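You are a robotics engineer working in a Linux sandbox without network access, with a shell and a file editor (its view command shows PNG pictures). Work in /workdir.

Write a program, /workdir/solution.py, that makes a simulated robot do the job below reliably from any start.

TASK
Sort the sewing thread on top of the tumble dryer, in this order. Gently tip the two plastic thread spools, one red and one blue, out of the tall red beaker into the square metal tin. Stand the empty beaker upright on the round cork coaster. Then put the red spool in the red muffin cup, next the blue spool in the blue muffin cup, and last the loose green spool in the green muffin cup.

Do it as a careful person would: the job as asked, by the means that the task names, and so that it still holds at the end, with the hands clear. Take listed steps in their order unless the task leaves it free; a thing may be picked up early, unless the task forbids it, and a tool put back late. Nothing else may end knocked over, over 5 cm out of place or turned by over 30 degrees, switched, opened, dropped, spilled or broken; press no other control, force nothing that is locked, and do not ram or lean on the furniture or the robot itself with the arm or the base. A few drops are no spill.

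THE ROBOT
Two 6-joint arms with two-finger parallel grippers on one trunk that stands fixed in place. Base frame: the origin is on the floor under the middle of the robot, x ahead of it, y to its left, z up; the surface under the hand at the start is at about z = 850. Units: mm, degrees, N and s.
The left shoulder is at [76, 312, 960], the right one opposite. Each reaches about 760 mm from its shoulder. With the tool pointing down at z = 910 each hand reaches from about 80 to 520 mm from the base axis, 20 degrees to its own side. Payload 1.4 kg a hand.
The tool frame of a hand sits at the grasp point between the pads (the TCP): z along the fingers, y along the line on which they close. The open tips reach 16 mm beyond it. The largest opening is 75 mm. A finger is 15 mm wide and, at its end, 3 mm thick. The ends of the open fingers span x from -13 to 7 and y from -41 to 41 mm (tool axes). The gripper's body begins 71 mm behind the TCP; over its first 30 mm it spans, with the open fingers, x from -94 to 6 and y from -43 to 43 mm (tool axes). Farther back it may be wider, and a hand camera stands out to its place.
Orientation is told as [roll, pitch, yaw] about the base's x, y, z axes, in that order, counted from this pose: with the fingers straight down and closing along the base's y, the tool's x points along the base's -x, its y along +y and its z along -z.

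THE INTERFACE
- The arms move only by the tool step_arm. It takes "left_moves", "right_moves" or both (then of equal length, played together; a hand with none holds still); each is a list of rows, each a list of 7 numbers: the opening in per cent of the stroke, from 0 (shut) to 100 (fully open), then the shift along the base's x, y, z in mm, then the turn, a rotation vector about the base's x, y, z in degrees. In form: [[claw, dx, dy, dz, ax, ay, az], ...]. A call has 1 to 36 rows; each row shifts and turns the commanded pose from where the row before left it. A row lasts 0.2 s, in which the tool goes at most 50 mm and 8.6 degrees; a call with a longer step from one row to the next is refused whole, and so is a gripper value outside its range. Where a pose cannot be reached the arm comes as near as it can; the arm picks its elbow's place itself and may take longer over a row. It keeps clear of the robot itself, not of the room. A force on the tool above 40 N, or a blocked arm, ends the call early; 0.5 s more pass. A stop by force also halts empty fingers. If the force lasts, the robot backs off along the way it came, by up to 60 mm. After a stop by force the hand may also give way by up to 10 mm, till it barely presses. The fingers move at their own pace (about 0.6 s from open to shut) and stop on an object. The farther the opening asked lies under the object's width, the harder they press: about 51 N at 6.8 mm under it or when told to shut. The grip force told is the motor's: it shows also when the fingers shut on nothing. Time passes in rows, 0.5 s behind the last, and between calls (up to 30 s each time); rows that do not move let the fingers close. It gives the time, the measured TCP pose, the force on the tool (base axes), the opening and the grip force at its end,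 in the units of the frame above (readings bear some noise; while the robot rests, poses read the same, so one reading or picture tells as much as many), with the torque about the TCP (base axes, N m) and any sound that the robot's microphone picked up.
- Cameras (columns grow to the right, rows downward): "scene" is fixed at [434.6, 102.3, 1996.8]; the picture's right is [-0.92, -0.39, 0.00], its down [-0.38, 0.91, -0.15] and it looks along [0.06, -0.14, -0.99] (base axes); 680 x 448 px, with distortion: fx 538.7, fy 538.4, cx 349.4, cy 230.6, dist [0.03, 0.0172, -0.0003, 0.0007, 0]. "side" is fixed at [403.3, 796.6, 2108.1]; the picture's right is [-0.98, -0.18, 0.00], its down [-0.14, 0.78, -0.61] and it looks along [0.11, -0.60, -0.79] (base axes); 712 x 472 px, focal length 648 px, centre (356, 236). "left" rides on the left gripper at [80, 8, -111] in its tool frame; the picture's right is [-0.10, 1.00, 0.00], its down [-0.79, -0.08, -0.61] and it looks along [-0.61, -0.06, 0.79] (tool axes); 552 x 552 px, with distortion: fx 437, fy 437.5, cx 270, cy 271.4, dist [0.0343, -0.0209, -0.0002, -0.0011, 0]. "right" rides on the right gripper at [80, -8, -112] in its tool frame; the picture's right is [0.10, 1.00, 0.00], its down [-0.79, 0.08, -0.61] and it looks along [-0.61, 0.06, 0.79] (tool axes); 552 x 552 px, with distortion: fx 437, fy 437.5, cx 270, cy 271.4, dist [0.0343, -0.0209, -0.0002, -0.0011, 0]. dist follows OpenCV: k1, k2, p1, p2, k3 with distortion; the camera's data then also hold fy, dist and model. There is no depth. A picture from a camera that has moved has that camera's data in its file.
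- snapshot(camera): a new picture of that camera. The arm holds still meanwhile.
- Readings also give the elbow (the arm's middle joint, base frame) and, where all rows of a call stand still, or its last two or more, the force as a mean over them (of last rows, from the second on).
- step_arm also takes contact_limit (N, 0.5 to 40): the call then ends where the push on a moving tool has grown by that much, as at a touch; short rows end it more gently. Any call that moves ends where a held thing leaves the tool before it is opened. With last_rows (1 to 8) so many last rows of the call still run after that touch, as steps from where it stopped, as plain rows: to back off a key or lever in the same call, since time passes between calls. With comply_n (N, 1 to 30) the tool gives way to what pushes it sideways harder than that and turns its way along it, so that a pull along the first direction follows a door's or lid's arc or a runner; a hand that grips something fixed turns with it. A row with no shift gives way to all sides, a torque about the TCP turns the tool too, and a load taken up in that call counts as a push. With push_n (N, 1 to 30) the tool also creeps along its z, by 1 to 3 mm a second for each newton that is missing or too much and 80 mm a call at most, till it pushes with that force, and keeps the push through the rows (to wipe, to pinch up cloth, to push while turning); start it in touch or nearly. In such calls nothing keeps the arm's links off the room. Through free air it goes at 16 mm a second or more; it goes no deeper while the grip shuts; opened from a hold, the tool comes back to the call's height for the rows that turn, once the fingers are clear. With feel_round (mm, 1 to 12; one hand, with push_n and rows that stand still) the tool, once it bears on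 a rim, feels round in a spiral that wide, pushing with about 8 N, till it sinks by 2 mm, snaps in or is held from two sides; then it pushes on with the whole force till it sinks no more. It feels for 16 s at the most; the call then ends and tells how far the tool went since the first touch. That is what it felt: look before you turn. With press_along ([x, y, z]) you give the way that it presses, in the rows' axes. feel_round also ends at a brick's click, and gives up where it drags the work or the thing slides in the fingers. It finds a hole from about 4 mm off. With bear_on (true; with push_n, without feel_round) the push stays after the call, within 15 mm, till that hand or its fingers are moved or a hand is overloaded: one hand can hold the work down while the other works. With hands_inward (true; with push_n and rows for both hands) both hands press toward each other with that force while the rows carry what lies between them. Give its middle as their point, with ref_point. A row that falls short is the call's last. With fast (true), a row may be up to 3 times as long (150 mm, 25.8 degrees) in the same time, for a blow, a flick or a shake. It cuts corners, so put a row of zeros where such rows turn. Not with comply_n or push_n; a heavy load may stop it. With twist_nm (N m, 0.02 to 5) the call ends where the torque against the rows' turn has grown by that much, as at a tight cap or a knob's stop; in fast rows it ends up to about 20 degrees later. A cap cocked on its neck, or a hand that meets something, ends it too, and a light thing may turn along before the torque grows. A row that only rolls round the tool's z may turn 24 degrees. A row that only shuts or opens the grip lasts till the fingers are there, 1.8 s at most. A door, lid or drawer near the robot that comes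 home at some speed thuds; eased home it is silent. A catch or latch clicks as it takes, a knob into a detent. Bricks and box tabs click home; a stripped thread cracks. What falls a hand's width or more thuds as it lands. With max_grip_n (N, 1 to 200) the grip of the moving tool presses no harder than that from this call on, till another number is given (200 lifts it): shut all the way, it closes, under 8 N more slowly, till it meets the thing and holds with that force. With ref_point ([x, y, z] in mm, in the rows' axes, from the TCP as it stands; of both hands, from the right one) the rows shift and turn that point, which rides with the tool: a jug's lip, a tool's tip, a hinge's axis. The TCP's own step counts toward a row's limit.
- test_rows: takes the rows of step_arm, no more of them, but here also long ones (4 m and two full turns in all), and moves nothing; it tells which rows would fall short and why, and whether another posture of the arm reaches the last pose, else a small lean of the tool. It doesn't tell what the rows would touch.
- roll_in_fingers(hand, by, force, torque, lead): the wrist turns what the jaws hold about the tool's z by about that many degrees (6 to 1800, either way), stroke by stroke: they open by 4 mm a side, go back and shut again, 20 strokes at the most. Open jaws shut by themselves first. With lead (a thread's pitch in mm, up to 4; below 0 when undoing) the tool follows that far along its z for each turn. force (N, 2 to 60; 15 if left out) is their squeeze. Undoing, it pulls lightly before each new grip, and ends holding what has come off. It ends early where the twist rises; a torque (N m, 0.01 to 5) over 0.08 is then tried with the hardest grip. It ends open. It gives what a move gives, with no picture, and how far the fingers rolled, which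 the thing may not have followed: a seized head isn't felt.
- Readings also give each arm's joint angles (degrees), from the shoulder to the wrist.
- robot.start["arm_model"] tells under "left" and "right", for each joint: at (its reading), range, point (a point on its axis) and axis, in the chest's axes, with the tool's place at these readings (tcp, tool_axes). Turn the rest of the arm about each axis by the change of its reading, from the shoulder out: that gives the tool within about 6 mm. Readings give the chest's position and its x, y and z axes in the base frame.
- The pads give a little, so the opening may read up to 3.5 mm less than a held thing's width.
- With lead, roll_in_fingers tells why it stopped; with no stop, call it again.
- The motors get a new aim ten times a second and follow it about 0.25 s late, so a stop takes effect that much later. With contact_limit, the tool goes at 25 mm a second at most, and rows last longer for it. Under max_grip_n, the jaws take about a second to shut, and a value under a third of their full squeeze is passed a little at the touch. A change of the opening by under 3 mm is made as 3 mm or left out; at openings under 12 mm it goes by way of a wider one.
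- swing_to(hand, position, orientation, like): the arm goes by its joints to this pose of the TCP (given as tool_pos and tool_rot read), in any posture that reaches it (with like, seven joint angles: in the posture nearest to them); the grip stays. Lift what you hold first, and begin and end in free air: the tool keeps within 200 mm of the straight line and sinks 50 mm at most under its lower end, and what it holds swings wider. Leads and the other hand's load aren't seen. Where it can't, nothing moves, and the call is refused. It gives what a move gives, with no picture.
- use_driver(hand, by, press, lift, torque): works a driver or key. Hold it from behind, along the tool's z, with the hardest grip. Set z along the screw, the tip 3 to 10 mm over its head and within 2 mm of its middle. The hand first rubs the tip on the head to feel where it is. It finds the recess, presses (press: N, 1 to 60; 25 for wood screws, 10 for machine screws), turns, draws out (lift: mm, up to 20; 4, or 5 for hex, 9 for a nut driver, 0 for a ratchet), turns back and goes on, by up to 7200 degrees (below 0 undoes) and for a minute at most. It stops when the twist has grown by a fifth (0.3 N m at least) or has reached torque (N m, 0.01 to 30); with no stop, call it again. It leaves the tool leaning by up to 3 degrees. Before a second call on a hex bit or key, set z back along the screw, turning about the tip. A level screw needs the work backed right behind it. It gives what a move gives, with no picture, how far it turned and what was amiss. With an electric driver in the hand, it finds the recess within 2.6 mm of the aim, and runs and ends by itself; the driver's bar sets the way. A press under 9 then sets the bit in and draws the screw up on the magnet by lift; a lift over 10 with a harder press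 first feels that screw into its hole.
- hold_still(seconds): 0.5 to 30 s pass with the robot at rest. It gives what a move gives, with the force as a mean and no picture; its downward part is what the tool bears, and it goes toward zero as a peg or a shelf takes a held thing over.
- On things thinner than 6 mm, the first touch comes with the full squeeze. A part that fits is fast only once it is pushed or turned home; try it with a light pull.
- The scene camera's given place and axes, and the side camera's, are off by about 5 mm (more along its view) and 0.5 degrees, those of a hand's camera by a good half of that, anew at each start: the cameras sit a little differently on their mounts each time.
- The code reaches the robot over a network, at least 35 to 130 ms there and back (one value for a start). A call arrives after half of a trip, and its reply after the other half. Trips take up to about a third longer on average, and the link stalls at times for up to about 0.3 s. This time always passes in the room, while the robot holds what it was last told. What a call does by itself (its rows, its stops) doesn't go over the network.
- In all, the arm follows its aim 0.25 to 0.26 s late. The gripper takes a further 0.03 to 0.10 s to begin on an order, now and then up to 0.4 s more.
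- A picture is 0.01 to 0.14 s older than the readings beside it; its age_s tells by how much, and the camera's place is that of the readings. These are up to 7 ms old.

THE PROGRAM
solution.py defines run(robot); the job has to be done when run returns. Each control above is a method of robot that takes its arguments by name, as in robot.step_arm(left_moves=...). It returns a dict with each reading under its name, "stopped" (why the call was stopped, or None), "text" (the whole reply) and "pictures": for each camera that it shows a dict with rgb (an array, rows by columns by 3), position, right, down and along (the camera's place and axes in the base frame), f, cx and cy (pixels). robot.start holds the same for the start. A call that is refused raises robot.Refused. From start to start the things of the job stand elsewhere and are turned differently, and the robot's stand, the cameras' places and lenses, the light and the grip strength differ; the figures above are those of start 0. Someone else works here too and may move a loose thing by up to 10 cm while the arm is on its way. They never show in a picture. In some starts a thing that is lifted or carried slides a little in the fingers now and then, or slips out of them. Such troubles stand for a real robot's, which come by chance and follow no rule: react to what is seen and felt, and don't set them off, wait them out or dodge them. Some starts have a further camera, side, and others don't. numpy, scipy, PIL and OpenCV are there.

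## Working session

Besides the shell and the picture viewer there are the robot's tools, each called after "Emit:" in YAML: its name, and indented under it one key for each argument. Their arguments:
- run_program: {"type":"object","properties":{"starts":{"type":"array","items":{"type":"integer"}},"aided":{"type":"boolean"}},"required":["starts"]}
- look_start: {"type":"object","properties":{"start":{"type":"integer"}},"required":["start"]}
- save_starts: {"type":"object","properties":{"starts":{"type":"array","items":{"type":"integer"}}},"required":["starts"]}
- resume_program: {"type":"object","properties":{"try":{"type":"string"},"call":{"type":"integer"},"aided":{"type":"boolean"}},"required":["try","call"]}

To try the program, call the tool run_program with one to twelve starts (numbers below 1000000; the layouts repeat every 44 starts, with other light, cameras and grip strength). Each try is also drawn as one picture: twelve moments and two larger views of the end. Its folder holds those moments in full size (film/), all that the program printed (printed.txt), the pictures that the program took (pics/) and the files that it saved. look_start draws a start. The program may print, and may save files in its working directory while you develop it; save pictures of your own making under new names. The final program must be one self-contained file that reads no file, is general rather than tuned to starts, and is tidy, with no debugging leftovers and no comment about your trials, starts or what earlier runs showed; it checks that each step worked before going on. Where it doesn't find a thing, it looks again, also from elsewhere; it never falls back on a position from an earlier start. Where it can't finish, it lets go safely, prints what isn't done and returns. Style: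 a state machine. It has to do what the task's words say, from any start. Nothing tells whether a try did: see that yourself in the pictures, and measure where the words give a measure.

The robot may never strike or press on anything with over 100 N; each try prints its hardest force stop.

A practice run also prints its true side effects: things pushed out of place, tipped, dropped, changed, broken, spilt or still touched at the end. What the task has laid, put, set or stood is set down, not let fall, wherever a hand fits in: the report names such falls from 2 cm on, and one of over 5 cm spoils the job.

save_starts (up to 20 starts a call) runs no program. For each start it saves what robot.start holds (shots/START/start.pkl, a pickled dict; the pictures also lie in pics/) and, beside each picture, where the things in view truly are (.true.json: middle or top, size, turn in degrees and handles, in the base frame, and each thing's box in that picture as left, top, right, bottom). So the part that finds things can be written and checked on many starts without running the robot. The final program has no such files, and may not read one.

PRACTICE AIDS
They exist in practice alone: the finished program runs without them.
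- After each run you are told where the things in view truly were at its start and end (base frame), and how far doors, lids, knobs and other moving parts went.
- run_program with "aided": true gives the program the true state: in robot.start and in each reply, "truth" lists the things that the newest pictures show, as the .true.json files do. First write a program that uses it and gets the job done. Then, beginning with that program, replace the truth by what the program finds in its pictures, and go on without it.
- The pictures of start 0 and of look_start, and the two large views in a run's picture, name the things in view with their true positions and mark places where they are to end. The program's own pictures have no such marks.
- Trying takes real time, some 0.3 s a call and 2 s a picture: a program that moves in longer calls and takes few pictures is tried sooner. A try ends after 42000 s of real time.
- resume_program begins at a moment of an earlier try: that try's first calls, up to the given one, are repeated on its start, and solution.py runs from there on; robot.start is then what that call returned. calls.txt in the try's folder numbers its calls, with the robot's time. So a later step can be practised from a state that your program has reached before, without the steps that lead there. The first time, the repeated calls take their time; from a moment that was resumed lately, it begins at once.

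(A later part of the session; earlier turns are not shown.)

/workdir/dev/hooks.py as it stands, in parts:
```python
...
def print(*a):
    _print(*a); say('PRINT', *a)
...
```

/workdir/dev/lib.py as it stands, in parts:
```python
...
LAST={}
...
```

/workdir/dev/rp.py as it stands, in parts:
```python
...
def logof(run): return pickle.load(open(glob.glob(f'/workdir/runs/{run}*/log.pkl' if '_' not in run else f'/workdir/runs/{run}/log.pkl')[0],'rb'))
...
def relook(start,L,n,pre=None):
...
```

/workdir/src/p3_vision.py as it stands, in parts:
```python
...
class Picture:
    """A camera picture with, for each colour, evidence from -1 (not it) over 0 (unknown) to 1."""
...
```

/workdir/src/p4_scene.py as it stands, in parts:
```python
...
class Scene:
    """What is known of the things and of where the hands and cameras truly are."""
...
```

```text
truly, at the end (base frame, mm): plastic beaker middle [294.0, 290.0, 1051.0], turned -21.0 degrees; square cake tin middle [502.0, -42.0, 875.0], turned -91.0 degrees; coaster middle [386.0, 120.0, 852.0], turned 0.0 degrees; thread spool middle [510.0, -37.0, 874.0], turned -72.0 degrees; silicone muffin cup middle [376.0, -240.0, 866.0], turned 0.0 degrees; thread spool middle [527.0, 40.0, 868.0], turned -94.0 degrees; silicone muffin cup middle [497.0, -235.0, 866.0], turned 110.0 degrees; thread spool middle [451.0, -324.0, 870.0], turned 151.0 degrees; silicone muffin cup middle [600.0, -293.0, 866.0], turned -34.0 degrees; tumble dryer power button middle [344.0, -220.0, 760.0], slid to -0.0 (shut 0.0, open 2.0); linen napkin middle [521.0, 471.0, 914.0], its own corners [[363.0, 294.0, 916.0], [686.0, 315.0, 915.0], [672.0, 637.0, 917.0], [349.0, 617.0, 915.0]], 100% lying open; tumble dryer water tank middle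 [418.0, 118.0, 768.0], slid to 0.0 (shut 0.0, open 200.0); tumble dryer program dial middle [336.0, -65.0, 776.0], turned to -0.0 degrees (shut 0.0, open 315.0); washing machine soap drawer middle [447.0, -504.0, 770.0], slid to 0.0 (shut 0.0, open 200.0); gym towel middle [590.0, -560.0, 856.0], its own corners [[802.0, -637.0, 853.0], [802.0, -630.0, 859.0], [381.0, -630.0, 859.0], [381.0, -634.0, 853.0]], 52% lying open
truly, parts that move: tumble dryer start button slides from 0 (shut) to 2 (open) mm: -0 at the start, -0 to -0 on the way, -0 at the end; tumble dryer power button slides from 0 (shut) to 2 (open) mm: -0 at the start, -0 to -0 on the way, -0 at the end; tumble dryer program dial turns from 0 (shut) to 315 (open) degrees: -0 at the start, -0 to -0 on the way, -0 at the end; washing machine soap drawer slides from 0 (shut) to 200 (open) mm: 0 at the start, 0 to 0 on the way, 0 at the end; laundry cabinet right drawer slides from 0 (shut) to 370 (open) mm: 0 at the start, 0 to 0 on the way, 0 at the end; tumble dryer water tank slides from 0 (shut) to 200 (open) mm: 0 at the start, 0 to 0 on the way, 0 at the end
calls 44 robot time 121.0 real 415 cpu 4

start 21: the program ran to its end; ended at 121 s after 40 calls; force stops 0; side effects: plastic beaker is still touched; picture: runs/008_start21/film.png
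truly, at the start (base frame, mm): plastic beaker middle [677.0, 228.0, 915.0], turned 3.0 degrees; square cake tin middle [548.0, 5.0, 875.0], turned 17.0 degrees; coaster middle [523.0, 209.0, 852.0], turned -78.0 degrees; thread spool middle [664.0, 227.0, 875.0], turned 11.0 degrees; silicone muffin cup middle [551.0, -190.0, 866.0], turned 0.0 degrees; thread spool middle [691.0, 229.0, 877.0], turned 10.0 degrees; silicone muffin cup middle [641.0, -190.0, 866.0], turned 0.0 degrees; thread spool middle [468.0, -187.0, 870.0], turned -110.0 degrees; silicone muffin cup middle [810.0, -228.0, 866.0], turned -43.0 degrees; tumble dryer start button middle [444.0, -275.0, 760.0], slid to -0.0 (shut 0.0, open 2.0); tumble dryer power button middle [444.0, -170.0, 760.0], slid to -0.0 (shut 0.0, open 2.0); washing machine soap drawer middle [547.0, -454.0, 770.0], slid to 0.0 (shut 0.0, open 200.0); tumble dryer water tank middle [518.0, 168.0, 768.0], slid to 0.0 (shut 0.0, open 200.0); tumble dryer program dial middle [436.0, -15.0, 776.0], turned to -0.0 degrees (shut 0.0, open 315.0); gym towel middle [690.0, -510.0, 856.0], its own corners [[902.0, -587.0, 853.0], [902.0, -580.0, 859.0], [481.0, -580.0, 859.0], [481.0, -584.0, 853.0]], 52% lying open; linen napkin middle [621.0, 521.0, 914.0], its own corners [[463.0, 344.0, 916.0], [786.0, 365.0, 915.0], [772.0, 687.0, 917.0], [449.0, 667.0, 915.0]], 100% lying open
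truly, at the end (base frame, mm): plastic beaker middle [281.0, 300.0, 1066.0], turned -46.0 degrees; square cake tin middle [548.0, 5.0, 875.0], turned 17.0 degrees; coaster middle [523.0, 209.0, 852.0], turned -78.0 degrees; thread spool middle [537.0, -48.0, 868.0], turned 137.0 degrees; silicone muffin cup middle [551.0, -190.0, 866.0], turned 0.0 degrees; thread spool middle [576.0, -63.0, 868.0], turned -2.0 degrees; silicone muffin cup middle [641.0, -190.0, 866.0], turned 0.0 degrees; thread spool middle [468.0, -187.0, 870.0], turned -110.0 degrees; silicone muffin cup middle [810.0, -228.0, 866.0], turned -43.0 degrees; tumble dryer start button middle [444.0, -275.0, 760.0], slid to -0.0 (shut 0.0, open 2.0); tumble dryer power button middle [444.0, -170.0, 760.0], slid to -0.0 (shut 0.0, open 2.0); tumble dryer water tank middle [518.0, 168.0, 768.0], slid to 0.0 (shut 0.0, open 200.0); washing machine soap drawer middle [547.0, -454.0, 770.0], slid to 0.0 (shut 0.0, open 200.0); tumble dryer program dial middle [436.0, -15.0, 776.0], turned to -0.0 degrees (shut 0.0, open 315.0); linen napkin middle [621.0, 521.0, 914.0], its own corners [[463.0, 344.0, 916.0], [786.0, 365.0, 915.0], [772.0, 687.0, 917.0], [449.0, 667.0, 915.0]], 100% lying open
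truly, parts that move: tumble dryer start button slides from 0 (shut) to 2 (open) mm: -0 at the start, -0 to -0 on the way, -0 at the end; tumble dryer power button slides from 0 (shut) to 2 (open) mm: -0 at the start, -0 to -0 on the way, -0 at the end; washing machine soap drawer slides from 0 (shut) to 200 (open) mm: 0 at the start, 0 to 0 on the way, 0 at the end; tumble dryer water tank slides from 0 (shut) to 200 (open) mm: 0 at the start, 0 to 0 on the way, 0 at the end; tumble dryer program dial turns from 0 (shut) to 315 (open) degrees: -0 at the start, -0 to -0 on the way, -0 at the end; laundry cabinet right drawer slides from 0 (shut) to 370 (open) mm: 0 at the start, 0 to 0 on the way, 0 at the end
calls 40 robot time 120.4 real 418 cpu 3

start 5: the program ran to its end; ended at 138 s after 49 calls; force stops 0; side effects: plastic beaker is still touched; picture: runs/008_start5/film.png
truly, at the start (base frame, mm): plastic beaker middle [721.0, 212.0, 915.0], turned 103.0 degrees; square cake tin middle [571.0, -16.0, 875.0], turned 4.0 degrees; coaster middle [451.0, 222.0, 852.0], turned 172.0 degrees; thread spool middle [724.0, 200.0, 875.0], turned 111.0 degrees; silicone muffin cup middle [471.0, -178.0, 866.0], turned -11.0 degrees; thread spool middle [718.0, 226.0, 877.0], turned 110.0 degrees; silicone muffin cup middle [633.0, -180.0, 866.0], turned 144.0 degrees; thread spool middle [416.0, -270.0, 870.0], turned -99.0 degrees; silicone muffin cup middle [693.0, -288.0, 866.0], turned 37.0 degrees; tumble dryer start button middle [394.0, -275.0, 760.0], slid to -0.0 (shut 0.0, open 2.0); tumble dryer power button middle [394.0, -170.0, 760.0], slid to -0.0 (shut 0.0, open 2.0); tumble dryer water tank middle [468.0, 168.0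, 768.0], slid to 0.0 (shut 0.0, open 200.0); washing machine soap drawer middle [497.0, -454.0, 770.0], slid to 0.0 (shut 0.0, open 200.0); tumble dryer program dial middle [386.0, -15.0, 776.0], turned to -0.0 degrees (shut 0.0, open 315.0); linen napkin middle [571.0, 521.0, 914.0], its own corners [[413.0, 344.0, 916.0], [736.0, 365.0, 915.0], [722.0, 687.0, 917.0], [399.0, 667.0, 915.0]], 100% lying open; laundry cabinet right drawer middle [554.0, 547.0, 778.0], slid to 0.0 (shut 0.0, open 370.0)
truly, at the end (base frame, mm): plastic beaker middle [290.0, 300.0, 1062.0], turned 56.0 degrees; square cake tin middle [571.0, -16.0, 875.0], turned 4.0 degrees; coaster middle [451.0, 222.0, 852.0], turned 172.0 degrees; thread spool middle [572.0, -38.0, 868.0], turned -49.0 degrees; silicone muffin cup middle [471.0, -178.0, 866.0], turned -11.0 degrees; thread spool middle [532.0, -86.0, 868.0], turned 176.0 degrees; silicone muffin cup middle [633.0, -180.0, 866.0], turned 144.0 degrees; thread spool middle [416.0, -270.0, 870.0], turned -99.0 degrees; silicone muffin cup middle [693.0, -288.0, 866.0], turned 37.0 degrees; tumble dryer start button middle [394.0, -275.0, 760.0], slid to -0.0 (shut 0.0, open 2.0); tumble dryer power button middle [394.0, -170.0, 760.0], slid to -0.0 (shut 0.0, open 2.0); tumble dryer water tank middle [468.0, 168.0, 768.0], slid to 0.0 (shut 0.0, open 200.0); washing machine soap drawer middle [497.0, -454.0, 770.0], slid to 0.0 (shut 0.0, open 200.0); linen napkin middle [571.0, 521.0, 914.0], its own corners [[413.0, 344.0, 916.0], [736.0, 365.0, 915.0], [722.0, 687.0, 917.0], [399.0, 667.0, 915.0]], 100% lying open; tumble dryer program dial middle [386.0, -15.0, 776.0], turned to -0.0 degrees (shut 0.0, open 315.0); washing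 machine program dial middle [406.0, -635.0, 776.0], turned to -0.0 degrees (shut 0.0, open 315.0)
truly, parts that move: tumble dryer start button slides from 0 (shut) to 2 (open) mm: -0 at the start, -0 to -0 on the way, -0 at the end; tumble dryer power button slides from 0 (shut) to 2 (open) mm: -0 at the start, -0 to -0 on the way, -0 at the end; tumble dryer water tank slides from 0 (shut) to 200 (open) mm: 0 at the start, 0 to 0 on the way, 0 at the end; washing machine soap drawer slides from 0 (shut) to 200 (open) mm: 0 at the start, 0 to 0 on the way, 0 at the end; tumble dryer program dial turns from 0 (shut) to 315 (open) degrees: -0 at the start, -0 to -0 on the way, -0 at the end; laundry cabinet right drawer slides from 0 (shut) to 370 (open) mm: 0 at the start, 0 to 0 on the way, 0 at the end; washing machine program dial turns from 0 (shut) to 315 (open) degrees: -0 at the start, -0 to -0 on the way, -0 at the end; iron heat dial turns from 0 (shut) to 270 (open) degrees: 0 at the start, 0 to 0 on the way, 0 at the end
calls 49 robot time 137.3 real 469 cpu 3

start 7: the program ran to its end; ended at 125 s after 41 calls; force stops 0; side effects: plastic beaker is still touched; picture: runs/008_start7/film.png
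truly, at the start (base frame, mm): plastic beaker middle [659.0, 155.0, 915.0], turned -25.0 degrees; square cake tin middle [508.0, -61.0, 875.0], turned 167.0 degrees; coaster middle [397.0, 139.0, 852.0], turned 109.0 degrees; thread spool middle [647.0, 160.0, 875.0], turned -31.0 degrees; silicone muffin cup middle [505.0, -246.0, 866.0], turned -137.0 degrees; thread spool middle [671.0, 149.0, 878.0], turned -30.0 degrees; silicone muffin cup middle [606.0, -240.0, 866.0], turned 0.0 degrees; thread spool middle [471.0, -335.0, 870.0], turned 78.0 degrees; silicone muffin cup middle [697.0, -296.0, 866.0], turned 97.0 degrees; tumble dryer power button middle [344.0, -220.0, 760.0], slid to -0.0 (shut 0.0, open 2.0); washing machine soap drawer middle [447.0, -504.0, 770.0], slid to 0.0 (shut 0.0, open 200.0); tumble dryer program dial middle [336.0, -65.0, 776.0], turned to -0.0 degrees (shut 0.0, open 315.0); linen napkin middle [521.0, 471.0, 914.0], its own corners [[363.0, 294.0, 916.0], [686.0, 315.0, 915.0], [672.0, 637.0, 917.0], [349.0, 617.0, 915.0]], 100% lying open; gym towel middle [590.0, -560.0, 856.0], its own corners [[802.0, -637.0, 853.0], [802.0, -630.0, 859.0], [381.0, -630.0, 859.0], [381.0, -634.0, 853.0]], 52% lying open; laundry cabinet right drawer middle [504.0, 497.0, 778.0], slid to 0.0 (shut 0.0, open 370.0); tumble dryer water tank middle [418.0, 118.0, 768.0], slid to 0.0 (shut 0.0, open 200.0)
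truly, at the end (base frame, mm): plastic beaker middle [285.0, 295.0, 1060.0], turned -65.0 degrees; square cake tin middle [508.0, -61.0, 875.0], turned 167.0 degrees; coaster middle [397.0, 139.0, 852.0], turned 109.0 degrees; thread spool middle [515.0, -19.0, 868.0], turned 135.0 degrees; silicone muffin cup middle [505.0, -246.0, 866.0], turned -137.0 degrees; thread spool middle [577.0, -20.0, 868.0], turned -64.0 degrees; silicone muffin cup middle [606.0, -240.0, 866.0], turned 0.0 degrees; thread spool middle [471.0, -335.0, 870.0], turned 78.0 degrees; silicone muffin cup middle [697.0, -296.0, 866.0], turned 97.0 degrees; linen napkin middle [521.0, 471.0, 914.0], its own corners [[363.0, 294.0, 916.0], [686.0, 315.0, 915.0], [672.0, 637.0, 917.0], [349.0, 617.0, 915.0]], 100% lying open; tumble dryer water tank middle [418.0, 118.0, 768.0], slid to 0.0 (shut 0.0, open 200.0); tumble dryer program dial middle [336.0, -65.0, 776.0], turned to -0.0 degrees (shut 0.0, open 315.0); washing machine soap drawer middle [447.0, -504.0, 770.0], slid to 0.0 (shut 0.0, open 200.0); laundry cabinet right drawer middle [504.0, 497.0, 778.0], slid to 0.0 (shut 0.0, open 370.0); gym towel middle [590.0, -560.0, 856.0], its own corners [[802.0, -637.0, 853.0], [802.0, -630.0, 859.0], [381.0, -630.0, 859.0], [381.0, -634.0, 853.0]], 52% lying open
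truly, parts that move: tumble dryer power button slides from 0 (shut) to 2 (open) mm: -0 at the start, -0 to -0 on the way, -0 at the end; washing machine soap drawer slides from 0 (shut) to 200 (open) mm: 0 at the start, 0 to 0 on the way, 0 at the end; tumble dryer program dial turns from 0 (shut) to 315 (open) degrees: -0 at the start, -0 to -0 on the way, -0 at the end; laundry cabinet right drawer slides from 0 (shut) to 370 (open) mm: 0 at the start, 0 to 0 on the way, 0 at the end; tumble dryer water tank slides from 0 (shut) to 200 (open) mm: 0 at the start, 0 to 0 on the way, 0 at the end; iron heat dial turns from 0 (shut) to 270 (open) degrees: 0 at the start, 0 to 0 on the way, 0 at the end
calls 41 robot time 124.5 real 439 cpu 3

start 8: the program ran to its end; ended at 134 s after 46 calls; force stops 0; side effects: plastic beaker is still touched; picture: runs/008_start8/film.png
truly, at the start (base frame, mm): plastic beaker middle [668.0, 220.0, 915.0], turned 31.0 degrees; square cake tin middle [549.0, 29.0, 875.0], turned 95.0 degrees; coaster middle [495.0, 225.0, 852.0], turned 100.0 degrees; thread spool middle [657.0, 214.0, 875.0], turned 39.0 degrees; silicone muffin cup middle [510.0, -131.0, 866.0], turned 0.0 degrees; thread spool middle [680.0, 228.0, 877.0], turned 38.0 degrees; silicone muffin cup middle [600.0, -131.0, 866.0], turned 0.0 degrees; thread spool middle [481.0, -238.0, 870.0], turned 157.0 degrees; silicone muffin cup middle [709.0, -260.0, 866.0], turned -21.0 degrees; tumble dryer start button middle [444.0, -275.0, 760.0], slid to -0.0 (shut 0.0, open 2.0); tumble dryer power button middle [444.0, -170.0, 760.0], slid to -0.0 (shut 0.0, open 2.0); washing machine soap drawer middle [547.0, -454.0, 770.0],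 slid to 0.0 (shut 0.0, open 200.0); tumble dryer water tank middle [518.0, 168.0, 768.0], slid to 0.0 (shut 0.0, open 200.0); tumble dryer program dial middle [436.0, -15.0, 776.0], turned to -0.0 degrees (shut 0.0, open 315.0); washing machine program dial middle [456.0, -635.0, 776.0], turned to -0.0 degrees (shut 0.0, open 315.0); gym towel middle [690.0, -510.0, 856.0], its own corners [[902.0, -587.0, 853.0], [902.0, -580.0, 859.0], [481.0, -580.0, 859.0], [481.0, -584.0, 853.0]], 52% lying open
truly, at the end (base frame, mm): plastic beaker middle [279.0, 301.0, 1048.0], turned -12.0 degrees; square cake tin middle [549.0, 29.0, 875.0], turned 95.0 degrees; coaster middle [495.0, 225.0, 852.0], turned 100.0 degrees; thread spool middle [549.0, 12.0, 874.0], turned -43.0 degrees; silicone muffin cup middle [510.0, -131.0, 866.0], turned 0.0 degrees; thread spool middle [474.0, -47.0, 868.0], turned 4.0 degrees; silicone muffin cup middle [600.0, -131.0, 866.0], turned 0.0 degrees; thread spool middle [481.0, -238.0, 870.0], turned 157.0 degrees; silicone muffin cup middle [709.0, -260.0, 866.0], turned -21.0 degrees; tumble dryer start button middle [444.0, -275.0, 760.0], slid to -0.0 (shut 0.0, open 2.0); tumble dryer power button middle [444.0, -170.0, 760.0], slid to -0.0 (shut 0.0, open 2.0); tumble dryer water tank middle [518.0, 168.0, 768.0], slid to 0.0 (shut 0.0, open 200.0); washing machine soap drawer middle [547.0, -454.0, 770.0], slid to 0.0 (shut 0.0, open 200.0); tumble dryer program dial middle [436.0, -15.0, 776.0], turned to -0.0 degrees (shut 0.0, open 315.0); linen napkin middle [621.0, 521.0, 914.0], its own corners [[463.0, 344.0, 916.0], [786.0, 365.0, 915.0], [772.0, 687.0, 917.0], [449.0, 667.0, 915.0]], 100% lying open
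truly, parts that move: tumble dryer start button slides from 0 (shut) to 2 (open) mm: -0 at the start, -0 to -0 on the way, -0 at the end; tumble dryer power button slides from 0 (shut) to 2 (open) mm: -0 at the start, -0 to -0 on the way, -0 at the end; washing machine soap drawer slides from 0 (shut) to 200 (open) mm: 0 at the start, 0 to 0 on the way, 0 at the end; tumble dryer water tank slides from 0 (shut) to 200 (open) mm: 0 at the start, 0 to 0 on the way, 0 at the end; tumble dryer program dial turns from 0 (shut) to 315 (open) degrees: -0 at the start, -0 to -0 on the way, -0 at the end; washing machine program dial turns from 0 (shut) to 315 (open) degrees: -0 at the start, -0 to -0 on the way, -0 at the end; laundry cabinet right drawer slides from 0 (shut) to 370 (open) mm: 0 at the start, 0 to 0 on the way, 0 at the end
calls 46 robot time 133.7 real 463 cpu 3

start 9: the program ran to its end; ended at 248 s after 73 calls; force stops 0; side effects: plastic beaker is still touched; picture: runs/008_start9/film.png
truly, at the start (base frame, mm): plastic beaker middle [693.0, 176.0, 915.0], turned 67.0 degrees; square cake tin middle [536.0, -74.0, 875.0], turned -180.0 degrees; coaster middle [474.0, 176.0, 852.0], turned 80.0 degrees; thread spool middle [688.0, 164.0, 875.0], turned 61.0 degrees; silicone muffin cup middle [478.0, -229.0, 866.0], turned -175.0 degrees; thread spool middle [699.0, 189.0, 878.0], turned 62.0 degrees; silicone muffin cup middle [643.0, -247.0, 866.0], turned 74.0 degrees; thread spool middle [515.0, -314.0, 870.0], turned 60.0 degrees; silicone muffin cup middle [751.0, -310.0, 866.0], turned 81.0 degrees; tumble dryer start button middle [394.0, -325.0, 760.0], slid to -0.0 (shut 0.0, open 2.0); tumble dryer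 power button middle [394.0, -220.0, 760.0], slid to -0.0 (shut 0.0, open 2.0); washing machine soap drawer middle [497.0, -504.0, 770.0], slid to 0.0 (shut 0.0, open 200.0); tumble dryer program dial middle [386.0, -65.0, 776.0], turned to -0.0 degrees (shut 0.0, open 315.0); tumble dryer water tank middle [468.0, 118.0, 768.0], slid to 0.0 (shut 0.0, open 200.0); linen napkin middle [571.0, 471.0, 914.0], its own corners [[413.0, 294.0, 916.0], [736.0, 315.0, 915.0], [722.0, 637.0, 917.0], [399.0, 617.0, 915.0]], 100% lying open; laundry cabinet right drawer middle [554.0, 497.0, 778.0], slid to 0.0 (shut 0.0, open 370.0)
truly, at the end (base frame, mm): plastic beaker middle [287.0, 283.0, 1046.0], turned 19.0 degrees; square cake tin middle [536.0, -74.0, 875.0], turned -180.0 degrees; coaster middle [474.0, 176.0, 852.0], turned 80.0 degrees; thread spool middle [604.0, -54.0, 874.0], turned -146.0 degrees; silicone muffin cup middle [478.0, -229.0, 866.0], turned -175.0 degrees; thread spool middle [569.0, -70.0, 874.0], turned -109.0 degrees; silicone muffin cup middle [643.0, -247.0, 866.0], turned 74.0 degrees; thread spool middle [515.0, -314.0, 870.0], turned 60.0 degrees; silicone muffin cup middle [751.0, -310.0, 866.0], turned 81.0 degrees; tumble dryer start button middle [394.0, -325.0, 760.0], slid to -0.0 (shut 0.0, open 2.0); tumble dryer power button middle [394.0, -220.0, 760.0], slid to -0.0 (shut 0.0, open 2.0); linen napkin middle [571.0, 471.0, 914.0], its own corners [[413.0, 294.0, 916.0], [736.0, 315.0, 915.0], [722.0, 637.0, 917.0], [399.0, 617.0, 915.0]], 100% lying open; tumble dryer water tank middle [468.0, 118.0, 768.0], slid to 0.0 (shut 0.0, open 200.0); tumble dryer program dial middle [386.0, -65.0, 776.0], turned to -0.0 degrees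 (shut 0.0, open 315.0); washing machine soap drawer middle [497.0, -504.0, 770.0], slid to 0.0 (shut 0.0, open 200.0); laundry cabinet right drawer middle [554.0, 497.0, 778.0], slid to 0.0 (shut 0.0, open 370.0)
truly, parts that move: tumble dryer start button slides from 0 (shut) to 2 (open) mm: -0 at the start, -0 to -0 on the way, -0 at the end; tumble dryer power button slides from 0 (shut) to 2 (open) mm: -0 at the start, -0 to -0 on the way, -0 at the end; washing machine soap drawer slides from 0 (shut) to 200 (open) mm: 0 at the start, 0 to 0 on the way, 0 at the end; tumble dryer program dial turns from 0 (shut) to 315 (open) degrees: -0 at the start, -0 to -0 on the way, -0 at the end; tumble dryer water tank slides from 0 (shut) to 200 (open) mm: 0 at the start, 0 to 0 on the way, 0 at the end; laundry cabinet right drawer slides from 0 (shut) to 370 (open) mm: 0 at the start, 0 to 0 on the way, 0 at the end; iron heat dial turns from 0 (shut) to 270 (open) degrees: 0 at the start, 0 to 0 on the way, 0 at the end
calls 73 robot time 247.1 real 948 cpu 5

start 10: the program ran to its end; ended at 307 s after 161 calls; force stops 0; side effects: none; picture: runs/008_start10/film.png
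truly, at the start (base frame, mm): plastic beaker middle [599.0, 239.0, 915.0], turned -115.0 degrees; square cake tin middle [490.0, 57.0, 875.0], turned 0.0 degrees; coaster middle [406.0, 222.0, 852.0], turned -169.0 degrees; thread spool middle [604.0, 251.0, 875.0], turned -121.0 degrees; silicone muffin cup middle [396.0, -92.0, 866.0], turned -84.0 degrees; thread spool middle [593.0, 227.0, 878.0], turned -120.0 degrees; silicone muffin cup middle [534.0, -114.0, 866.0], turned -58.0 degrees; thread spool middle [412.0, -230.0, 870.0], turned 69.0 degrees; silicone muffin cup middle [661.0, -257.0, 866.0], turned 136.0 degrees; tumble dryer start button middle [344.0, -275.0, 760.0], slid to -0.0 (shut 0.0, open 2.0); tumble dryer power button middle [344.0, -170.0, 760.0], slid to -0.0 (shut 0.0, open 2.0); washing machine soap drawer middle [447.0, -454.0, 770.0], slid to 0.0 (shut 0.0, open 200.0); linen napkin middle [521.0, 521.0, 914.0], its own corners [[363.0, 344.0, 916.0], [686.0, 365.0, 915.0], [672.0, 687.0, 917.0], [349.0, 667.0, 915.0]], 100% lying open; laundry cabinet right drawer middle [504.0, 547.0, 778.0], slid to 0.0 (shut 0.0, open 370.0); gym towel middle [590.0, -510.0, 856.0], its own corners [[802.0, -587.0, 853.0], [802.0, -580.0, 859.0], [381.0, -580.0, 859.0], [381.0, -584.0, 853.0]], 52% lying open; tumble dryer program dial middle [336.0, -15.0, 776.0], turned to -0.0 degrees (shut 0.0, open 315.0)
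truly, at the end (base frame, mm): plastic beaker middle [604.0, 246.0, 915.0], turned -123.0 degrees; square cake tin middle [490.0, 57.0, 875.0], turned 0.0 degrees; coaster middle [406.0, 222.0, 852.0], turned -169.0 degrees; thread spool middle [477.0, 129.0, 868.0], turned 147.0 degrees; silicone muffin cup middle [396.0, -92.0, 866.0], turned -84.0 degrees; thread spool middle [550.0, 131.0, 868.0], turned -89.0 degrees; silicone muffin cup middle [534.0, -114.0, 866.0], turned -58.0 degrees; thread spool middle [412.0, -230.0, 870.0], turned 69.0 degrees; silicone muffin cup middle [661.0, -257.0, 866.0], turned 136.0 degrees; tumble dryer power button middle [344.0, -170.0, 760.0], slid to -0.0 (shut 0.0, open 2.0); tumble dryer water tank middle [418.0, 168.0, 768.0], slid to 0.0 (shut 0.0, open 200.0); linen napkin middle [521.0, 521.0, 914.0], its own corners [[363.0, 344.0, 916.0], [686.0, 365.0, 915.0], [672.0, 687.0, 917.0], [349.0, 667.0, 915.0]], 100% lying open; washing machine soap drawer middle [447.0, -454.0, 770.0], slid to 0.0 (shut 0.0, open 200.0); tumble dryer program dial middle [336.0, -15.0, 776.0], turned to -0.0 degrees (shut 0.0, open 315.0); gym towel middle [590.0, -510.0, 856.0], its own corners [[802.0, -587.0, 853.0], [802.0, -580.0, 859.0], [381.0, -580.0, 859.0], [381.0, -584.0, 853.0]], 52% lying open; laundry cabinet right drawer middle [504.0, 547.0, 778.0], slid to 0.0 (shut 0.0, open 370.0)
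truly, parts that move: tumble dryer start button slides from 0 (shut) to 2 (open) mm: -0 at the start, -0 to -0 on the way, -0 at the end; tumble dryer power button slides from 0 (shut) to 2 (open) mm: -0 at the start, -0 to -0 on the way, -0 at the end; washing machine soap drawer slides from 0 (shut) to 200 (open) mm: 0 at the start, 0 to 0 on the way, 0 at the end; laundry cabinet right drawer slides from 0 (shut) to 370 (open) mm: 0 at the start, 0 to 0 on the way, 0 at the end; tumble dryer program dial turns from 0 (shut) to 315 (open) degrees: -0 at the start, -0 to -0 on the way, -0 at the end; tumble dryer water tank slides from 0 (shut) to 200 (open) mm: 0 at the start, 0 to 0 on the way, 0 at the end; iron heat dial turns from 0 (shut) to 270 (open) degrees: 0 at the start, 0 to 0 on the way, 0 at the end; washing machine program dial turns from 0 (shut) to 315 (open) degrees: -0 at the start, -0 to -0 on the way, -0 at the end
Setback: there is no way to tip the beaker over the tin
Setback: there is no way to tip the beaker over the tin
Setback: there is no way to tip the beaker over the tin
Setback: there is no way to tip the beaker over the tin
Setback: there is no way to tip the beaker over the tin
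Setback: there is no way to tip the beaker over the tin
Setback: there is no way to tip the beaker over the tin
Setback: there is no way to tip the beaker over the tin
Setback: there is no way to tip the beaker over the tin
Setback: there is no way to tip the beaker over the tin
Setback: there is no way to tip the beaker over the tin
Setback: there is no way to tip the beaker over the tin
Setback: there is no way to tip the beaker over the tin
Setback: there is no way to tip the beaker over the tin
Setback: there is no way to tip the beaker over the tin
Not done: the spools are not tipped into the tin; the beaker is not on the coaster; the red spool is not in its cup; the blue spool is not in its cup; the green spool is not in its cup.
calls 161 robot time 307.0 real 1082 cpu 18

start 12: the program ran to its end; ended at 137 s after 48 calls; force stops 0; side effects: plastic beaker is still touched; picture: runs/008_start12/film.png
truly, at the start (base frame, mm): plastic beaker middle [649.0, 200.0, 915.0], turned 163.0 degrees; square cake tin middle [560.0, 11.0, 875.0], turned 1.0 degrees; coaster middle [475.0, 222.0, 852.0], turned 142.0 degrees; silicone muffin cup middle [468.0, -156.0, 866.0], turned -106.0 degrees; silicone muffin cup middle [572.0, -151.0, 866.0], turned -49.0 degrees; thread spool middle [408.0, -248.0, 870.0], turned 6.0 degrees; silicone muffin cup middle [715.0, -217.0, 866.0], turned 135.0 degrees; tumble dryer water tank middle [418.0, 218.0, 768.0], slid to 0.0 (shut 0.0, open 200.0); tumble dryer start button middle [344.0, -225.0, 760.0], slid to -0.0 (shut 0.0, open 2.0); washing machine soap drawer middle [447.0, -404.0, 770.0], slid to 0.0 (shut 0.0, open 200.0); tumble dryer power button middle [344.0, -120.0, 760.0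], slid to -0.0 (shut 0.0, open 2.0); tumble dryer program dial middle [336.0, 35.0, 776.0], turned to -0.0 degrees (shut 0.0, open 315.0); gym towel middle [590.0, -460.0, 856.0], its own corners [[802.0, -537.0, 853.0], [802.0, -530.0, 859.0], [381.0, -530.0, 859.0], [381.0, -534.0, 853.0]], 52% lying open; linen napkin middle [521.0, 571.0, 914.0], its own corners [[363.0, 394.0, 916.0], [686.0, 415.0, 915.0], [672.0, 737.0, 917.0], [349.0, 717.0, 915.0]], 100% lying open; laundry cabinet right drawer middle [504.0, 597.0, 778.0], slid to 0.0 (shut 0.0, open 370.0); laundry pod middle [448.0, -701.0, 859.0], turned 60.0 degrees
truly, at the end (base frame, mm): plastic beaker middle [286.0, 301.0, 1046.0], turned 119.0 degrees; square cake tin middle [560.0, 11.0, 875.0], turned 1.0 degrees; coaster middle [475.0, 222.0, 852.0], turned 142.0 degrees; thread spool middle [579.0, -63.0, 868.0], turned 59.0 degrees; silicone muffin cup middle [468.0, -156.0, 866.0], turned -106.0 degrees; thread spool middle [523.0, -47.0, 868.0], turned -135.0 degrees; silicone muffin cup middle [572.0, -151.0, 866.0], turned -49.0 degrees; thread spool middle [408.0, -248.0, 870.0], turned 6.0 degrees; silicone muffin cup middle [715.0, -217.0, 866.0], turned 135.0 degrees; tumble dryer start button middle [344.0, -225.0, 760.0], slid to -0.0 (shut 0.0, open 2.0); tumble dryer water tank middle [418.0, 218.0, 768.0], slid to 0.0 (shut 0.0, open 200.0); washing machine soap drawer middle [447.0, -404.0, 770.0], slid to 0.0 (shut 0.0, open 200.0); tumble dryer power button middle [344.0, -120.0, 760.0], slid to -0.0 (shut 0.0, open 2.0); linen napkin middle [521.0, 571.0, 914.0], its own corners [[363.0, 394.0, 916.0], [686.0, 415.0, 915.0], [672.0, 737.0, 917.0], [349.0, 717.0, 915.0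]], 100% lying open; tumble dryer program dial middle [336.0, 35.0, 776.0], turned to -0.0 degrees (shut 0.0, open 315.0); gym towel middle [590.0, -460.0, 856.0], its own corners [[802.0, -537.0, 853.0], [802.0, -530.0, 859.0], [381.0, -530.0, 859.0], [381.0, -534.0, 853.0]], 52% lying open
truly, parts that move: tumble dryer water tank slides from 0 (shut) to 200 (open) mm: 0 at the start, 0 to 0 on the way, 0 at the end; tumble dryer start button slides from 0 (shut) to 2 (open) mm: -0 at the start, -0 to -0 on the way, -0 at the end; washing machine soap drawer slides from 0 (shut) to 200 (open) mm: 0 at the start, 0 to 0 on the way, 0 at the end; tumble dryer power button slides from 0 (shut) to 2 (open) mm: -0 at the start, -0 to -0 on the way, -0 at the end; tumble dryer program dial turns from 0 (shut) to 315 (open) degrees: -0 at the start, -0 to -0 on the way, -0 at the end; laundry cabinet right drawer slides from 0 (shut) to 370 (open) mm: 0 at the start, 0 to 0 on the way, 0 at the end
calls 48 robot time 136.6 real 464 cpu 4
```

```bash
cd /workdir/dev; python3 pourdata.py 008; for s in 2 4 9 10; do echo "--- $s"; awk '/== pour/{f=1} f' ../runs/008_start$s/dev.txt | grep -v "true beaker" | cut -c1-130 | head -17; done
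```

```text
008_start10 tilt 140 lip [-18 -66  19] flow 54 (54)  | at [-13  72] run [116  76] t90 | at [60 74] run [160  18] t90
008_start12 tilt 123 lip [33  2  6] flow -134 (-133)  | at [ 18 -74] run [65 42] t90 | at [-38 -57] run [ 92 -10] t90
008_start14 tilt 125 lip [ 39 -15  12] flow 142 (51)  | at [-5  8] run [49  9] t180 | at [-82  24] run [119  45] t90
008_start2 tilt 144 lip [-3 65 71] flow -131 (57)  | at [-74 -29] run [118   9] t90 | at [-21  -2] run [62 31] t90
008_start21 tilt 124 lip [33 -2  7] flow -138 (-121)  | at [-26 -47] run [74 -6] t90 | at [  7 -73] run [67 35] t90
008_start4 tilt 143 lip [ 70 -25  36] flow 156 (53)  | at [-31  -9] run [99 26] t90 | at [-59  41] run [144  -8] t90
008_start5 tilt 122 lip [35  1 16] flow -139 (-135)  | at [ -1 -22] run [42 -6] t90 | at [-44 -67] run [104   0] t90
008_start7 tilt 125 lip [-4 34  9] flow -105 (62)  | at [  3 -42] run [73 25] t90 | at [-58 -55] run [101 -30] t90
008_start8 tilt 124 lip [  4 -36   3] flow 133 (-132)  | at [-17   1] run [ 42 -10] t180 | at [-69  81] run [136 -27] t90
008_start9 tilt 138 lip [-10  26  16] flow -127 (53)  | at [-68 -20] run [ 71 -19] t180 | at [-33  -4] run [38 -1] t180
--- 2
== pour #21 t=29.2
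      true spool [387  -4 959] yaw -39.0 tilt 37
      true spool [407 -17 945] yaw -41.0 tilt 44
  #23 left: bc gc tin jump [ 1.8 -0.1 -2.7] 
      true spool [383 -68 951] yaw -70.0 tilt 93
      true spool [385 -72 924] yaw -96.0 tilt 100
      true spool [390 -77 954] yaw -80.0 tilt 96
      true spool [391 -81 926] yaw -104.0 tilt 103
      true spool [396 -82 952] yaw -95.0 tilt 100
      true spool [395 -86 924] yaw -114.0 tilt 107
      true spool [404 -87 946] yaw -110.0 tilt 104
      true spool [401 -91 918] yaw -122.0 tilt 111
      true spool [415 -91 949] yaw -122.0 tilt 109
      true spool [409 -96 922] yaw -127.0 tilt 115
      true spool [424 -96 954] yaw -129.0 tilt 112
      true spool [ 417 -100  927] yaw -130.0 tilt 118
      true spool [ 436 -101  960] yaw -134.0 tilt 115
--- 4
== pour #20 t=28.6
      true spool [463 -64 937] yaw -166.0 tilt 43
      true spool [444 -64 957] yaw -166.0 tilt 37
      true spool [472 -69 948] yaw -167.0 tilt 41
      true spool [452 -69 967] yaw -167.0 tilt 35
  #23 left: gc tin jump [ 1.9  0.3 -3.2] 
      true spool [ 461 -119  933] yaw -36.0 tilt 99
      true spool [ 471 -120  957] yaw -36.0 tilt 99
      true spool [ 456 -118  930] yaw -34.0 tilt 100
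      true spool [ 467 -119  953] yaw -34.0 tilt 100
      true spool [ 461 -123  938] yaw -28.0 tilt 103
      true spool [ 473 -124  960] yaw -29.0 tilt 104
      true spool [ 466 -128  938] yaw -22.0 tilt 107
      true spool [ 482 -128  959] yaw -24.0 tilt 109
      true spool [591 -16 868] yaw -24.0 tilt 90
      true spool [640  -3 868] yaw 74.0 tilt 90
PRINT Setback: the left arm stopped: left hand out of reach, approached as far as the arm can
--- 9
== pour #25 t=34.7
      true spool [441 -78 967] yaw -45.0 tilt 39
      true spool [461 -93 954] yaw -48.0 tilt 45
      true spool [441 -78 962] yaw -45.0 tilt 39
      true spool [461 -93 949] yaw -48.0 tilt 45
  #28 left: bc gc tin jump [ 1.8 -0.4 -2.9] 
      true spool [ 446 -134  955] yaw -69.0 tilt 93
      true spool [ 450 -141  928] yaw -85.0 tilt 99
      true spool [ 442 -132  954] yaw -72.0 tilt 94
      true spool [ 446 -140  927] yaw -88.0 tilt 100
      true spool [ 445 -140  931] yaw -89.0 tilt 100
      true spool [ 445 -137  957] yaw -80.0 tilt 98
      true spool [ 447 -145  930] yaw -96.0 tilt 104
      true spool [ 453 -142  951] yaw -90.0 tilt 102
      true spool [ 453 -149  924] yaw -103.0 tilt 108
      true spool [ 460 -147  950] yaw -101.0 tilt 106
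      true spool [ 458 -154  924] yaw -110.0 tilt 113
--- 10
== pour #20 t=27.6
      true spool [399  39 949] yaw 146.0 tilt 44
      true spool [381  49 968] yaw 150.0 tilt 37
  #22 left: tin  
      true spool [386 -24 937] yaw 93.0 tilt 101
      true spool [389 -15 961] yaw 96.0 tilt 101
      true spool [477 129 868] yaw 147.0 tilt 90
      true spool [550 131 868] yaw -89.0 tilt 90
  #37 scene: bc gc coa tin bs+new[545 127  -6] gs  
  #38 side: rc bc gc coa tin bs gs  
  #39 left: bc gc tin jump [-1.6 -1.2 -0.9] 
  #40 right: rc bc gc tin gs  
  #42 right: bc coa tin bs+3[549 129 -10] jump [-1.6  2.1 -5. ] 
== pour #43 t=126.8
  #45 left: bc gc tin jump [ 1.5 -1.2 -0.8] 
  #66 scene: rc bc gc coa tin bs+new[547 127   3] gs  
  #67 side: rc bc gc coa tin bs gs  
```

```bash
cd /workdir/dev; for s in 2 4 9 10; do echo "--- $s"; awk '/== pour/{f=1} f' ../runs/008_start$s/dev.txt | grep -v "true" | cut -c1-110 | head -14; done; cat > q.py <<'E'
from rp import *
for s in (2,4,9,12):
    start,L=logof('008_start%d'%s); on=0; print('--',s)
    for l in L:
        if l[0]=='state': on+= l[2]=='pour'
        if l[0]=='call' and on==1 and 'left_joint angles' in l[4] and len(l[3].get('left_moves',[]))>=20:
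            r=l[4]; print(l[1],len(l[3]['left_moves']),np.delete(r['left_joint angles'],2),r['left_ft_force'],[ (k,r[k]) for k in r if 'reach' in k])
E
python3 q.py | cut -c1-230
```

```text
--- 2
== pour #21 t=29.2
  #23 left: bc gc tin jump [ 1.8 -0.1 -2.7] 
  #38 scene: rc bc gc coa tin gs  
  #39 side: rc bc gc coa tin gs  
  #40 left: rc coa tin jump [-0.  -1.5  3.1] 
  #41 right: rc bc gc tin gs  
  #43 right: rc coa tin jump [ 1.4 -1.4 -0.9] 
== pour #44 t=127.8
  #46 left: tin gs jump [ 0.6 -0.3 -3.6] 
PRINT Setback: the left arm stopped: left hand out of reach, approached as far as the arm can
== recover #65 t=238.8
  #69 scene: rc bc gc coa tin rs+new[545  31 143] bs+new[496  -2  58] gs  
  #70 side: rc bc gc coa tin rs bs gs  
  #71 left: rc bc coa tin bs jump [-0.4 -1.8  0.8] 
--- 4
== pour #20 t=28.6
  #23 left: gc tin jump [ 1.9  0.3 -3.2] 
PRINT Setback: the left arm stopped: left hand out of reach, approached as far as the arm can
== recover #39 t=117.0
  #44 scene: rc bc gc coa tin gs  
  #45 side: rc bc gc coa tin gs  
  #46 left: bc gc tin  
  #47 right: rc bc coa tin gs  
== pour #47 t=128.3
  #49 left: tin jump [-0.1 -0.5 -2.3] 
  #70 scene: rc bc gc coa tin rs+new[560 -17  51] bs+new[616   0 150] gs  
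  #73 scene: rc bc gc coa tin rs bs gs  
  #74 side: rc bc gc coa tin rs bs gs  
calls 74 robot time 250.3 real 914 cpu 5
--- 9
== pour #25 t=34.7
  #28 left: bc gc tin jump [ 1.8 -0.4 -2.9] 
  #43 scene: rc bc gc coa tin gs  
  #44 side: rc bc gc coa tin gs  
  #45 left: gc tin jump [-1.1 -1.8 -0.2] 
  #46 right: rc bc coa tin gs  
  #48 right: rc bc coa tin jump [-1.3 -2.7  0.8] 
== pour #49 t=128.0
  #51 left: tin jump [ 1.5 -1.  -3.9] 
  #70 scene: rc bc gc coa tin rs+new[609 -54  80] bs+new[572 -68   0]S gs  
  #72 scene: rc bc gc coa tin rs bsS gs  
  #73 side: rc bc gc coa tin bs+15[585 -74 157] gs  
calls 73 robot time 247.1 real 948 cpu 5
--- 10
== pour #20 t=27.6
  #22 left: tin  
  #37 scene: bc gc coa tin bs+new[545 127  -6] gs  
  #38 side: rc bc gc coa tin bs gs  
  #39 left: bc gc tin jump [-1.6 -1.2 -0.9] 
  #40 right: rc bc gc tin gs  
  #42 right: bc coa tin bs+3[549 129 -10] jump [-1.6  2.1 -5. ] 
== pour #43 t=126.8
  #45 left: bc gc tin jump [ 1.5 -1.2 -0.8] 
  #66 scene: rc bc gc coa tin bs+new[547 127   3] gs  
  #67 side: rc bc gc coa tin bs gs  
  #68 left: bc gc tin  
  #69 right: rc bc gc tin gs  
  #71 right: bc coa tin bs+3[550 131  -3]  
-- 2
22 29 [26.  29.8 82.1 36.1 40.7 -1.9] [0.9, -0.2, 1.5] []
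24 20 [27.9 38.1 88.9 19.2 41.7 68.5] [-7.3, 4.2, 0.5] []
26 36 [28.2 39.2 88.1 17.8 41.7 74. ] [-4.1, 2.6, -0.4] []
27 36 [28.3 40.2 88.  16.7 41.8 79.9] [-2.3, 0.8, 0.9] []
28 36 [28.3 42.2 87.  16.4 41.9 85. ] [-3.7, 2.2, 0.0] []
29 36 [28.  43.6 85.3 16.3 41.2 90.6] [-0.5, -0.5, 0.8] []
30 36 [27.9 44.4 84.1 16.4 41.  96.2] [-3.9, 1.2, -0.2] []
31 36 [ 27.9  45.3  82.   17.3  40.8 102. ] [0.1, -0.2, 1.2] []
32 36 [ 27.6  45.8  80.8  18.9  40.5 106.7] [-6.1, 1.7, 0.0] []
33 36 [ 27.2  46.4  80.2  19.   40.  112. ] [-2.3, 1.4, 0.4] []
34 27 [ 27.1  46.9  79.5  19.3  39.9 115.7] [-2.0, 0.9, 0.8] []
37 29 [-12.2 -35.8 118.9  58.8  65.3 -28.2] [1.7, -0.6, 2.0] []
-- 4
21 36 [26.7 49.2 51.3 38.  39.4  3.9] [-6.4, 2.0, -2.0] []
24 20 [27.6 59.3 53.3 26.4 40.6 70.9] [-7.7, 3.7, -0.1] []
29 36 [27.7 60.1 52.3 27.  39.8 75.9] [-7.6, 3.7, -0.7] []
30 36 [27.6 61.4 51.1 26.7 39.9 81.5] [-0.4, 0.4, -0.5] []
31 36 [27.6 63.3 48.8 26.9 39.3 86.8] [-2.4, 1.5, 0.5] []
32 36 [27.6 65.5 45.6 28.2 39.3 92. ] [-4.9, 3.4, -0.1] []
33 36 [27.5 67.9 42.5 29.2 39.1 97.4] [-4.4, 1.9, 0.4] []
34 36 [ 27.1  69.4  40.4  30.4  38.9 102.1] [-6.0, 2.7, -0.7] []
35 36 [ 26.9  71.3  36.3  33.1  38.7 106.8] [3.7, -0.7, -0.5] []
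36 36 [ 26.6  73.9  32.2  35.   38.5 111.8] [3.9, -2.4, -0.7] []
42 30 [-14.2 -35.8 121.5  57.2  63.7 -29. ] [0.1, -2.2, -3.0] []
-- 9
26 36 [29.4 44.5 60.6 31.  35.3  0.9] [-1.6, 1.0, -2.5] []
32 36 [30.9 54.4 63.2 17.  35.6 72.1] [-5.9, 4.0, 0.2] []
33 36 [30.7 56.1 62.5 15.8 35.7 77.7] [-0.1, -0.3, -1.0] []
34 36 [30.6 58.  60.2 16.7 35.5 83. ] [-4.9, 2.7, -1.1] []
35 36 [30.6 60.  57.  17.9 35.5 88.5] [2.9, -1.4, -0.6] []
36 36 [30.5 61.5 54.  19.3 35.4 93.8] [-3.6, 1.8, -0.1] []
37 36 [30.5 63.7 50.  21.8 35.4 98.9] [-8.1, 4.2, -0.9] []
38 36 [ 30.3  65.3  47.7  22.7  35.1 104.3] [-2.4, -0.2, -0.3] []
39 22 [ 30.2  66.1  46.   23.8  34.9 107.3] [-10.8, 5.0, -0.1] []
42 31 [-12.6 -37.7 122.   54.8  64.6 -27.7] [2.4, -1.0, 2.3] []
-- 12
29 20 [ 40.   49.9  67.4  23.9 141.6 -63.9] [-4.8, 4.0, -0.5] []
31 36 [ 39.7  50.9  67.   24.4 142.2 -68.9] [-7.6, 7.2, -0.6] []
32 36 [ 39.7  52.   65.9  24.3 142.2 -73.9] [-2.8, 3.3, -0.6] []
33 36 [ 39.8  53.3  64.7  24.7 142.2 -78.7] [0.2, 0.0, 0.1] []
34 36 [ 40.1  54.2  64.1  24.3 142.3 -84.3] [0.0, 1.0, 0.4] []
35 36 [ 40.2  55.5  62.4  25.4 142.5 -88.9] [-4.8, 5.1, 0.4] []
36 36 [ 40.3  55.7  61.9  25.8 142.6 -94.5] [-4.1, 5.1, -0.7] []
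37 36 [  40.4   56.9   60.1   26.6  142.6 -100.1] [1.6, -1.1, 0.1] []
38 36 [  40.5   57.7   58.6   27.3  142.7 -105. ] [-0.7, 0.5, -0.1] []
39 36 [  40.8   59.3   55.9   29.3  142.8 -109.7] [-5.5, 6.7, -0.6] []
40 24 [  41.    60.4   53.6   31.1  142.9 -112.7] [-3.5, 4.5, 1.0] []
43 30 [-16.7 -37.4 121.5  56.5  60.8 -33.4] [1.6, -0.5, 2.1] []
```

```bash
cd /workdir/dev; cat > q.py <<'E'
from rp import *
for s,n in ((2,65),(4,39)):
    start,L=logof('008_start%d'%s)
    for l in L:
        if l[0]=='call' and n-2<=l[1]<=n:
            r=l[4]; print(l[1],len(l[3]['left_moves']),np.delete(r['left_joint angles'],2),[x[:330] for x in r['text'].split('\n') if 'reach' in x])
print([j['range'] for j in start['arm_model']['left']['joints']] if 'joints' in start['arm_model']['left'] else start['arm_model']['left'])
E
python3 q.py | cut -c1-700; python3 rp.py 008_start10 37 38 42
```

```text
37 scene ['blue cup', 'green cup', 'coaster', 'tin', ('blue spool', [545.0, 127.0, -6.0]), ('green spool', [410.0, -229.0, -0.0])] odd [] missing []
38 side ['red cup', 'blue cup', 'green cup', 'coaster', 'tin', ('blue spool', [546.0, 127.0, -3.0]), ('green spool', [410.0, -229.0, -0.0])] odd [] missing []
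42 right ['blue cup', 'coaster', 'tin', ('blue spool', [549.0, 129.0, -10.0])] odd [] missing []Traceback (most recent call last):
  File "/workdir/dev/q.py", line 6, in <module>
    r=l[4]; print(l[1],len(l[3]['left_moves']),np.delete(r['left_joint angles'],2),[x[:330] for x in r['text'].split('\n') if 'reach' in x])
                           ~~~~^^^^^^^^^^^^^^
KeyError: 'left_moves'
```

View /workdir/dev/z.png

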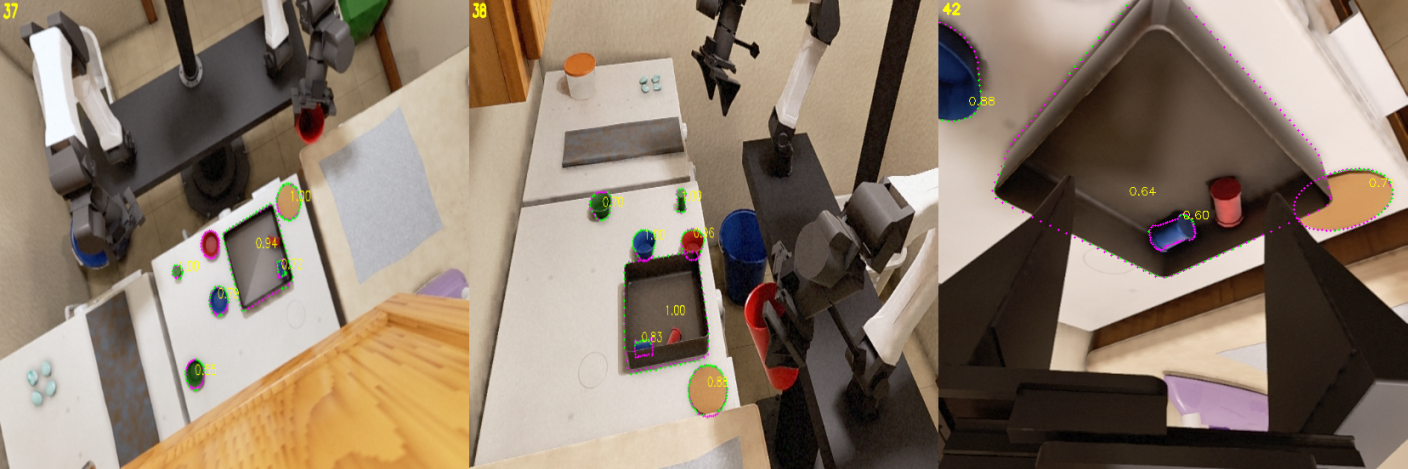

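```bash
cd /workdir/dev; cat > q.py <<'E'
from rp import *
for s,n in ((2,65),(4,39)):
    start,L=logof('008_start%d'%s)
    for l in L:
        if l[0]=='call' and n-1<=l[1]<=n and 'left_moves' in l[3]:
            r=l[4]; print(l[1],len(l[3]['left_moves']),np.delete(r['left_joint angles'],2),[x[:330] for x in r['text'].split('\n') if 'reach' in x])
print(str(start['arm_model']['left']).count('range'),[x[:22] for x in str(start['arm_model']['left']).split('range')[1:]])
start,L=logof('008_start10')
_s=Scene.search
def search(self,picture,evidence,view,thing,centre,radius):
    r=_s(self,picture,evidence,view,thing,centre,radius)
    if thing.name=='red spool': print('search',centre,radius,[(round(float(a),2),b) for a,b,c in r]); LAST['e']=evidence
    return r
Scene.search=search
_t=Picture.trace
sc,arms,pic,c=relook(start,L,42)
im=np.hstack([pic.rgb[:,:,::-1],np.dstack([127+127*LAST['e']]*3)])[100:330,]
cv2.imwrite('z.png',cv2.resize(np.hstack([im[:,200:400],im[:,752:952]]),None,fx=2.5,fy=2.5)); print(pic.rgb[240,340],pic.rgb[220,340],pic.rgb[255,340])
E
python3 q.py | cut -c1-700
```

```text
64 10 [ 24.8  70.6  27.   70.7  16.8 100.2] []
65 32 [ 24.8  72.   20.8  73.6  16.9 100.3] ["left hand out of reach, approached as far as the arm can: row 1 (row 1: the arm can't take that pose from this posture; short by 8.0 mm and 1.0 degrees)"]
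39 10 [ 26.1  78.6  15.7  45.1  38.4 113.5] ['left hand out of reach, approached as far as the arm can: row 5 (row 5: the arm is stretched; short by 7.0 mm and 0.0 degrees)']
1 ["': [[-148.0, 173.0], ["]
search [487.9  56. ] 130.0 [(0.9, array([477.9, 127. ,   0. ])), (0.79, array([483.9, 136. ,  60. ]))]
search [600.   0.] 440.0 [(0.89, array([478., 127.,   0.])), (0.79, array([484., 136.,  60.]))]
42 right ['blue cup', 'coaster', 'tin', ('blue spool', [549.0, 129.0, -10.0])] odd [] missing []
[197.  60.  54.] [49.  3.  3.] [197.  61.  55.][ WARN:0@0.570] global loadsave.cpp:1063 imwrite_ Unsupported depth image for selected encoder is fallbacked to CV_8U.
```

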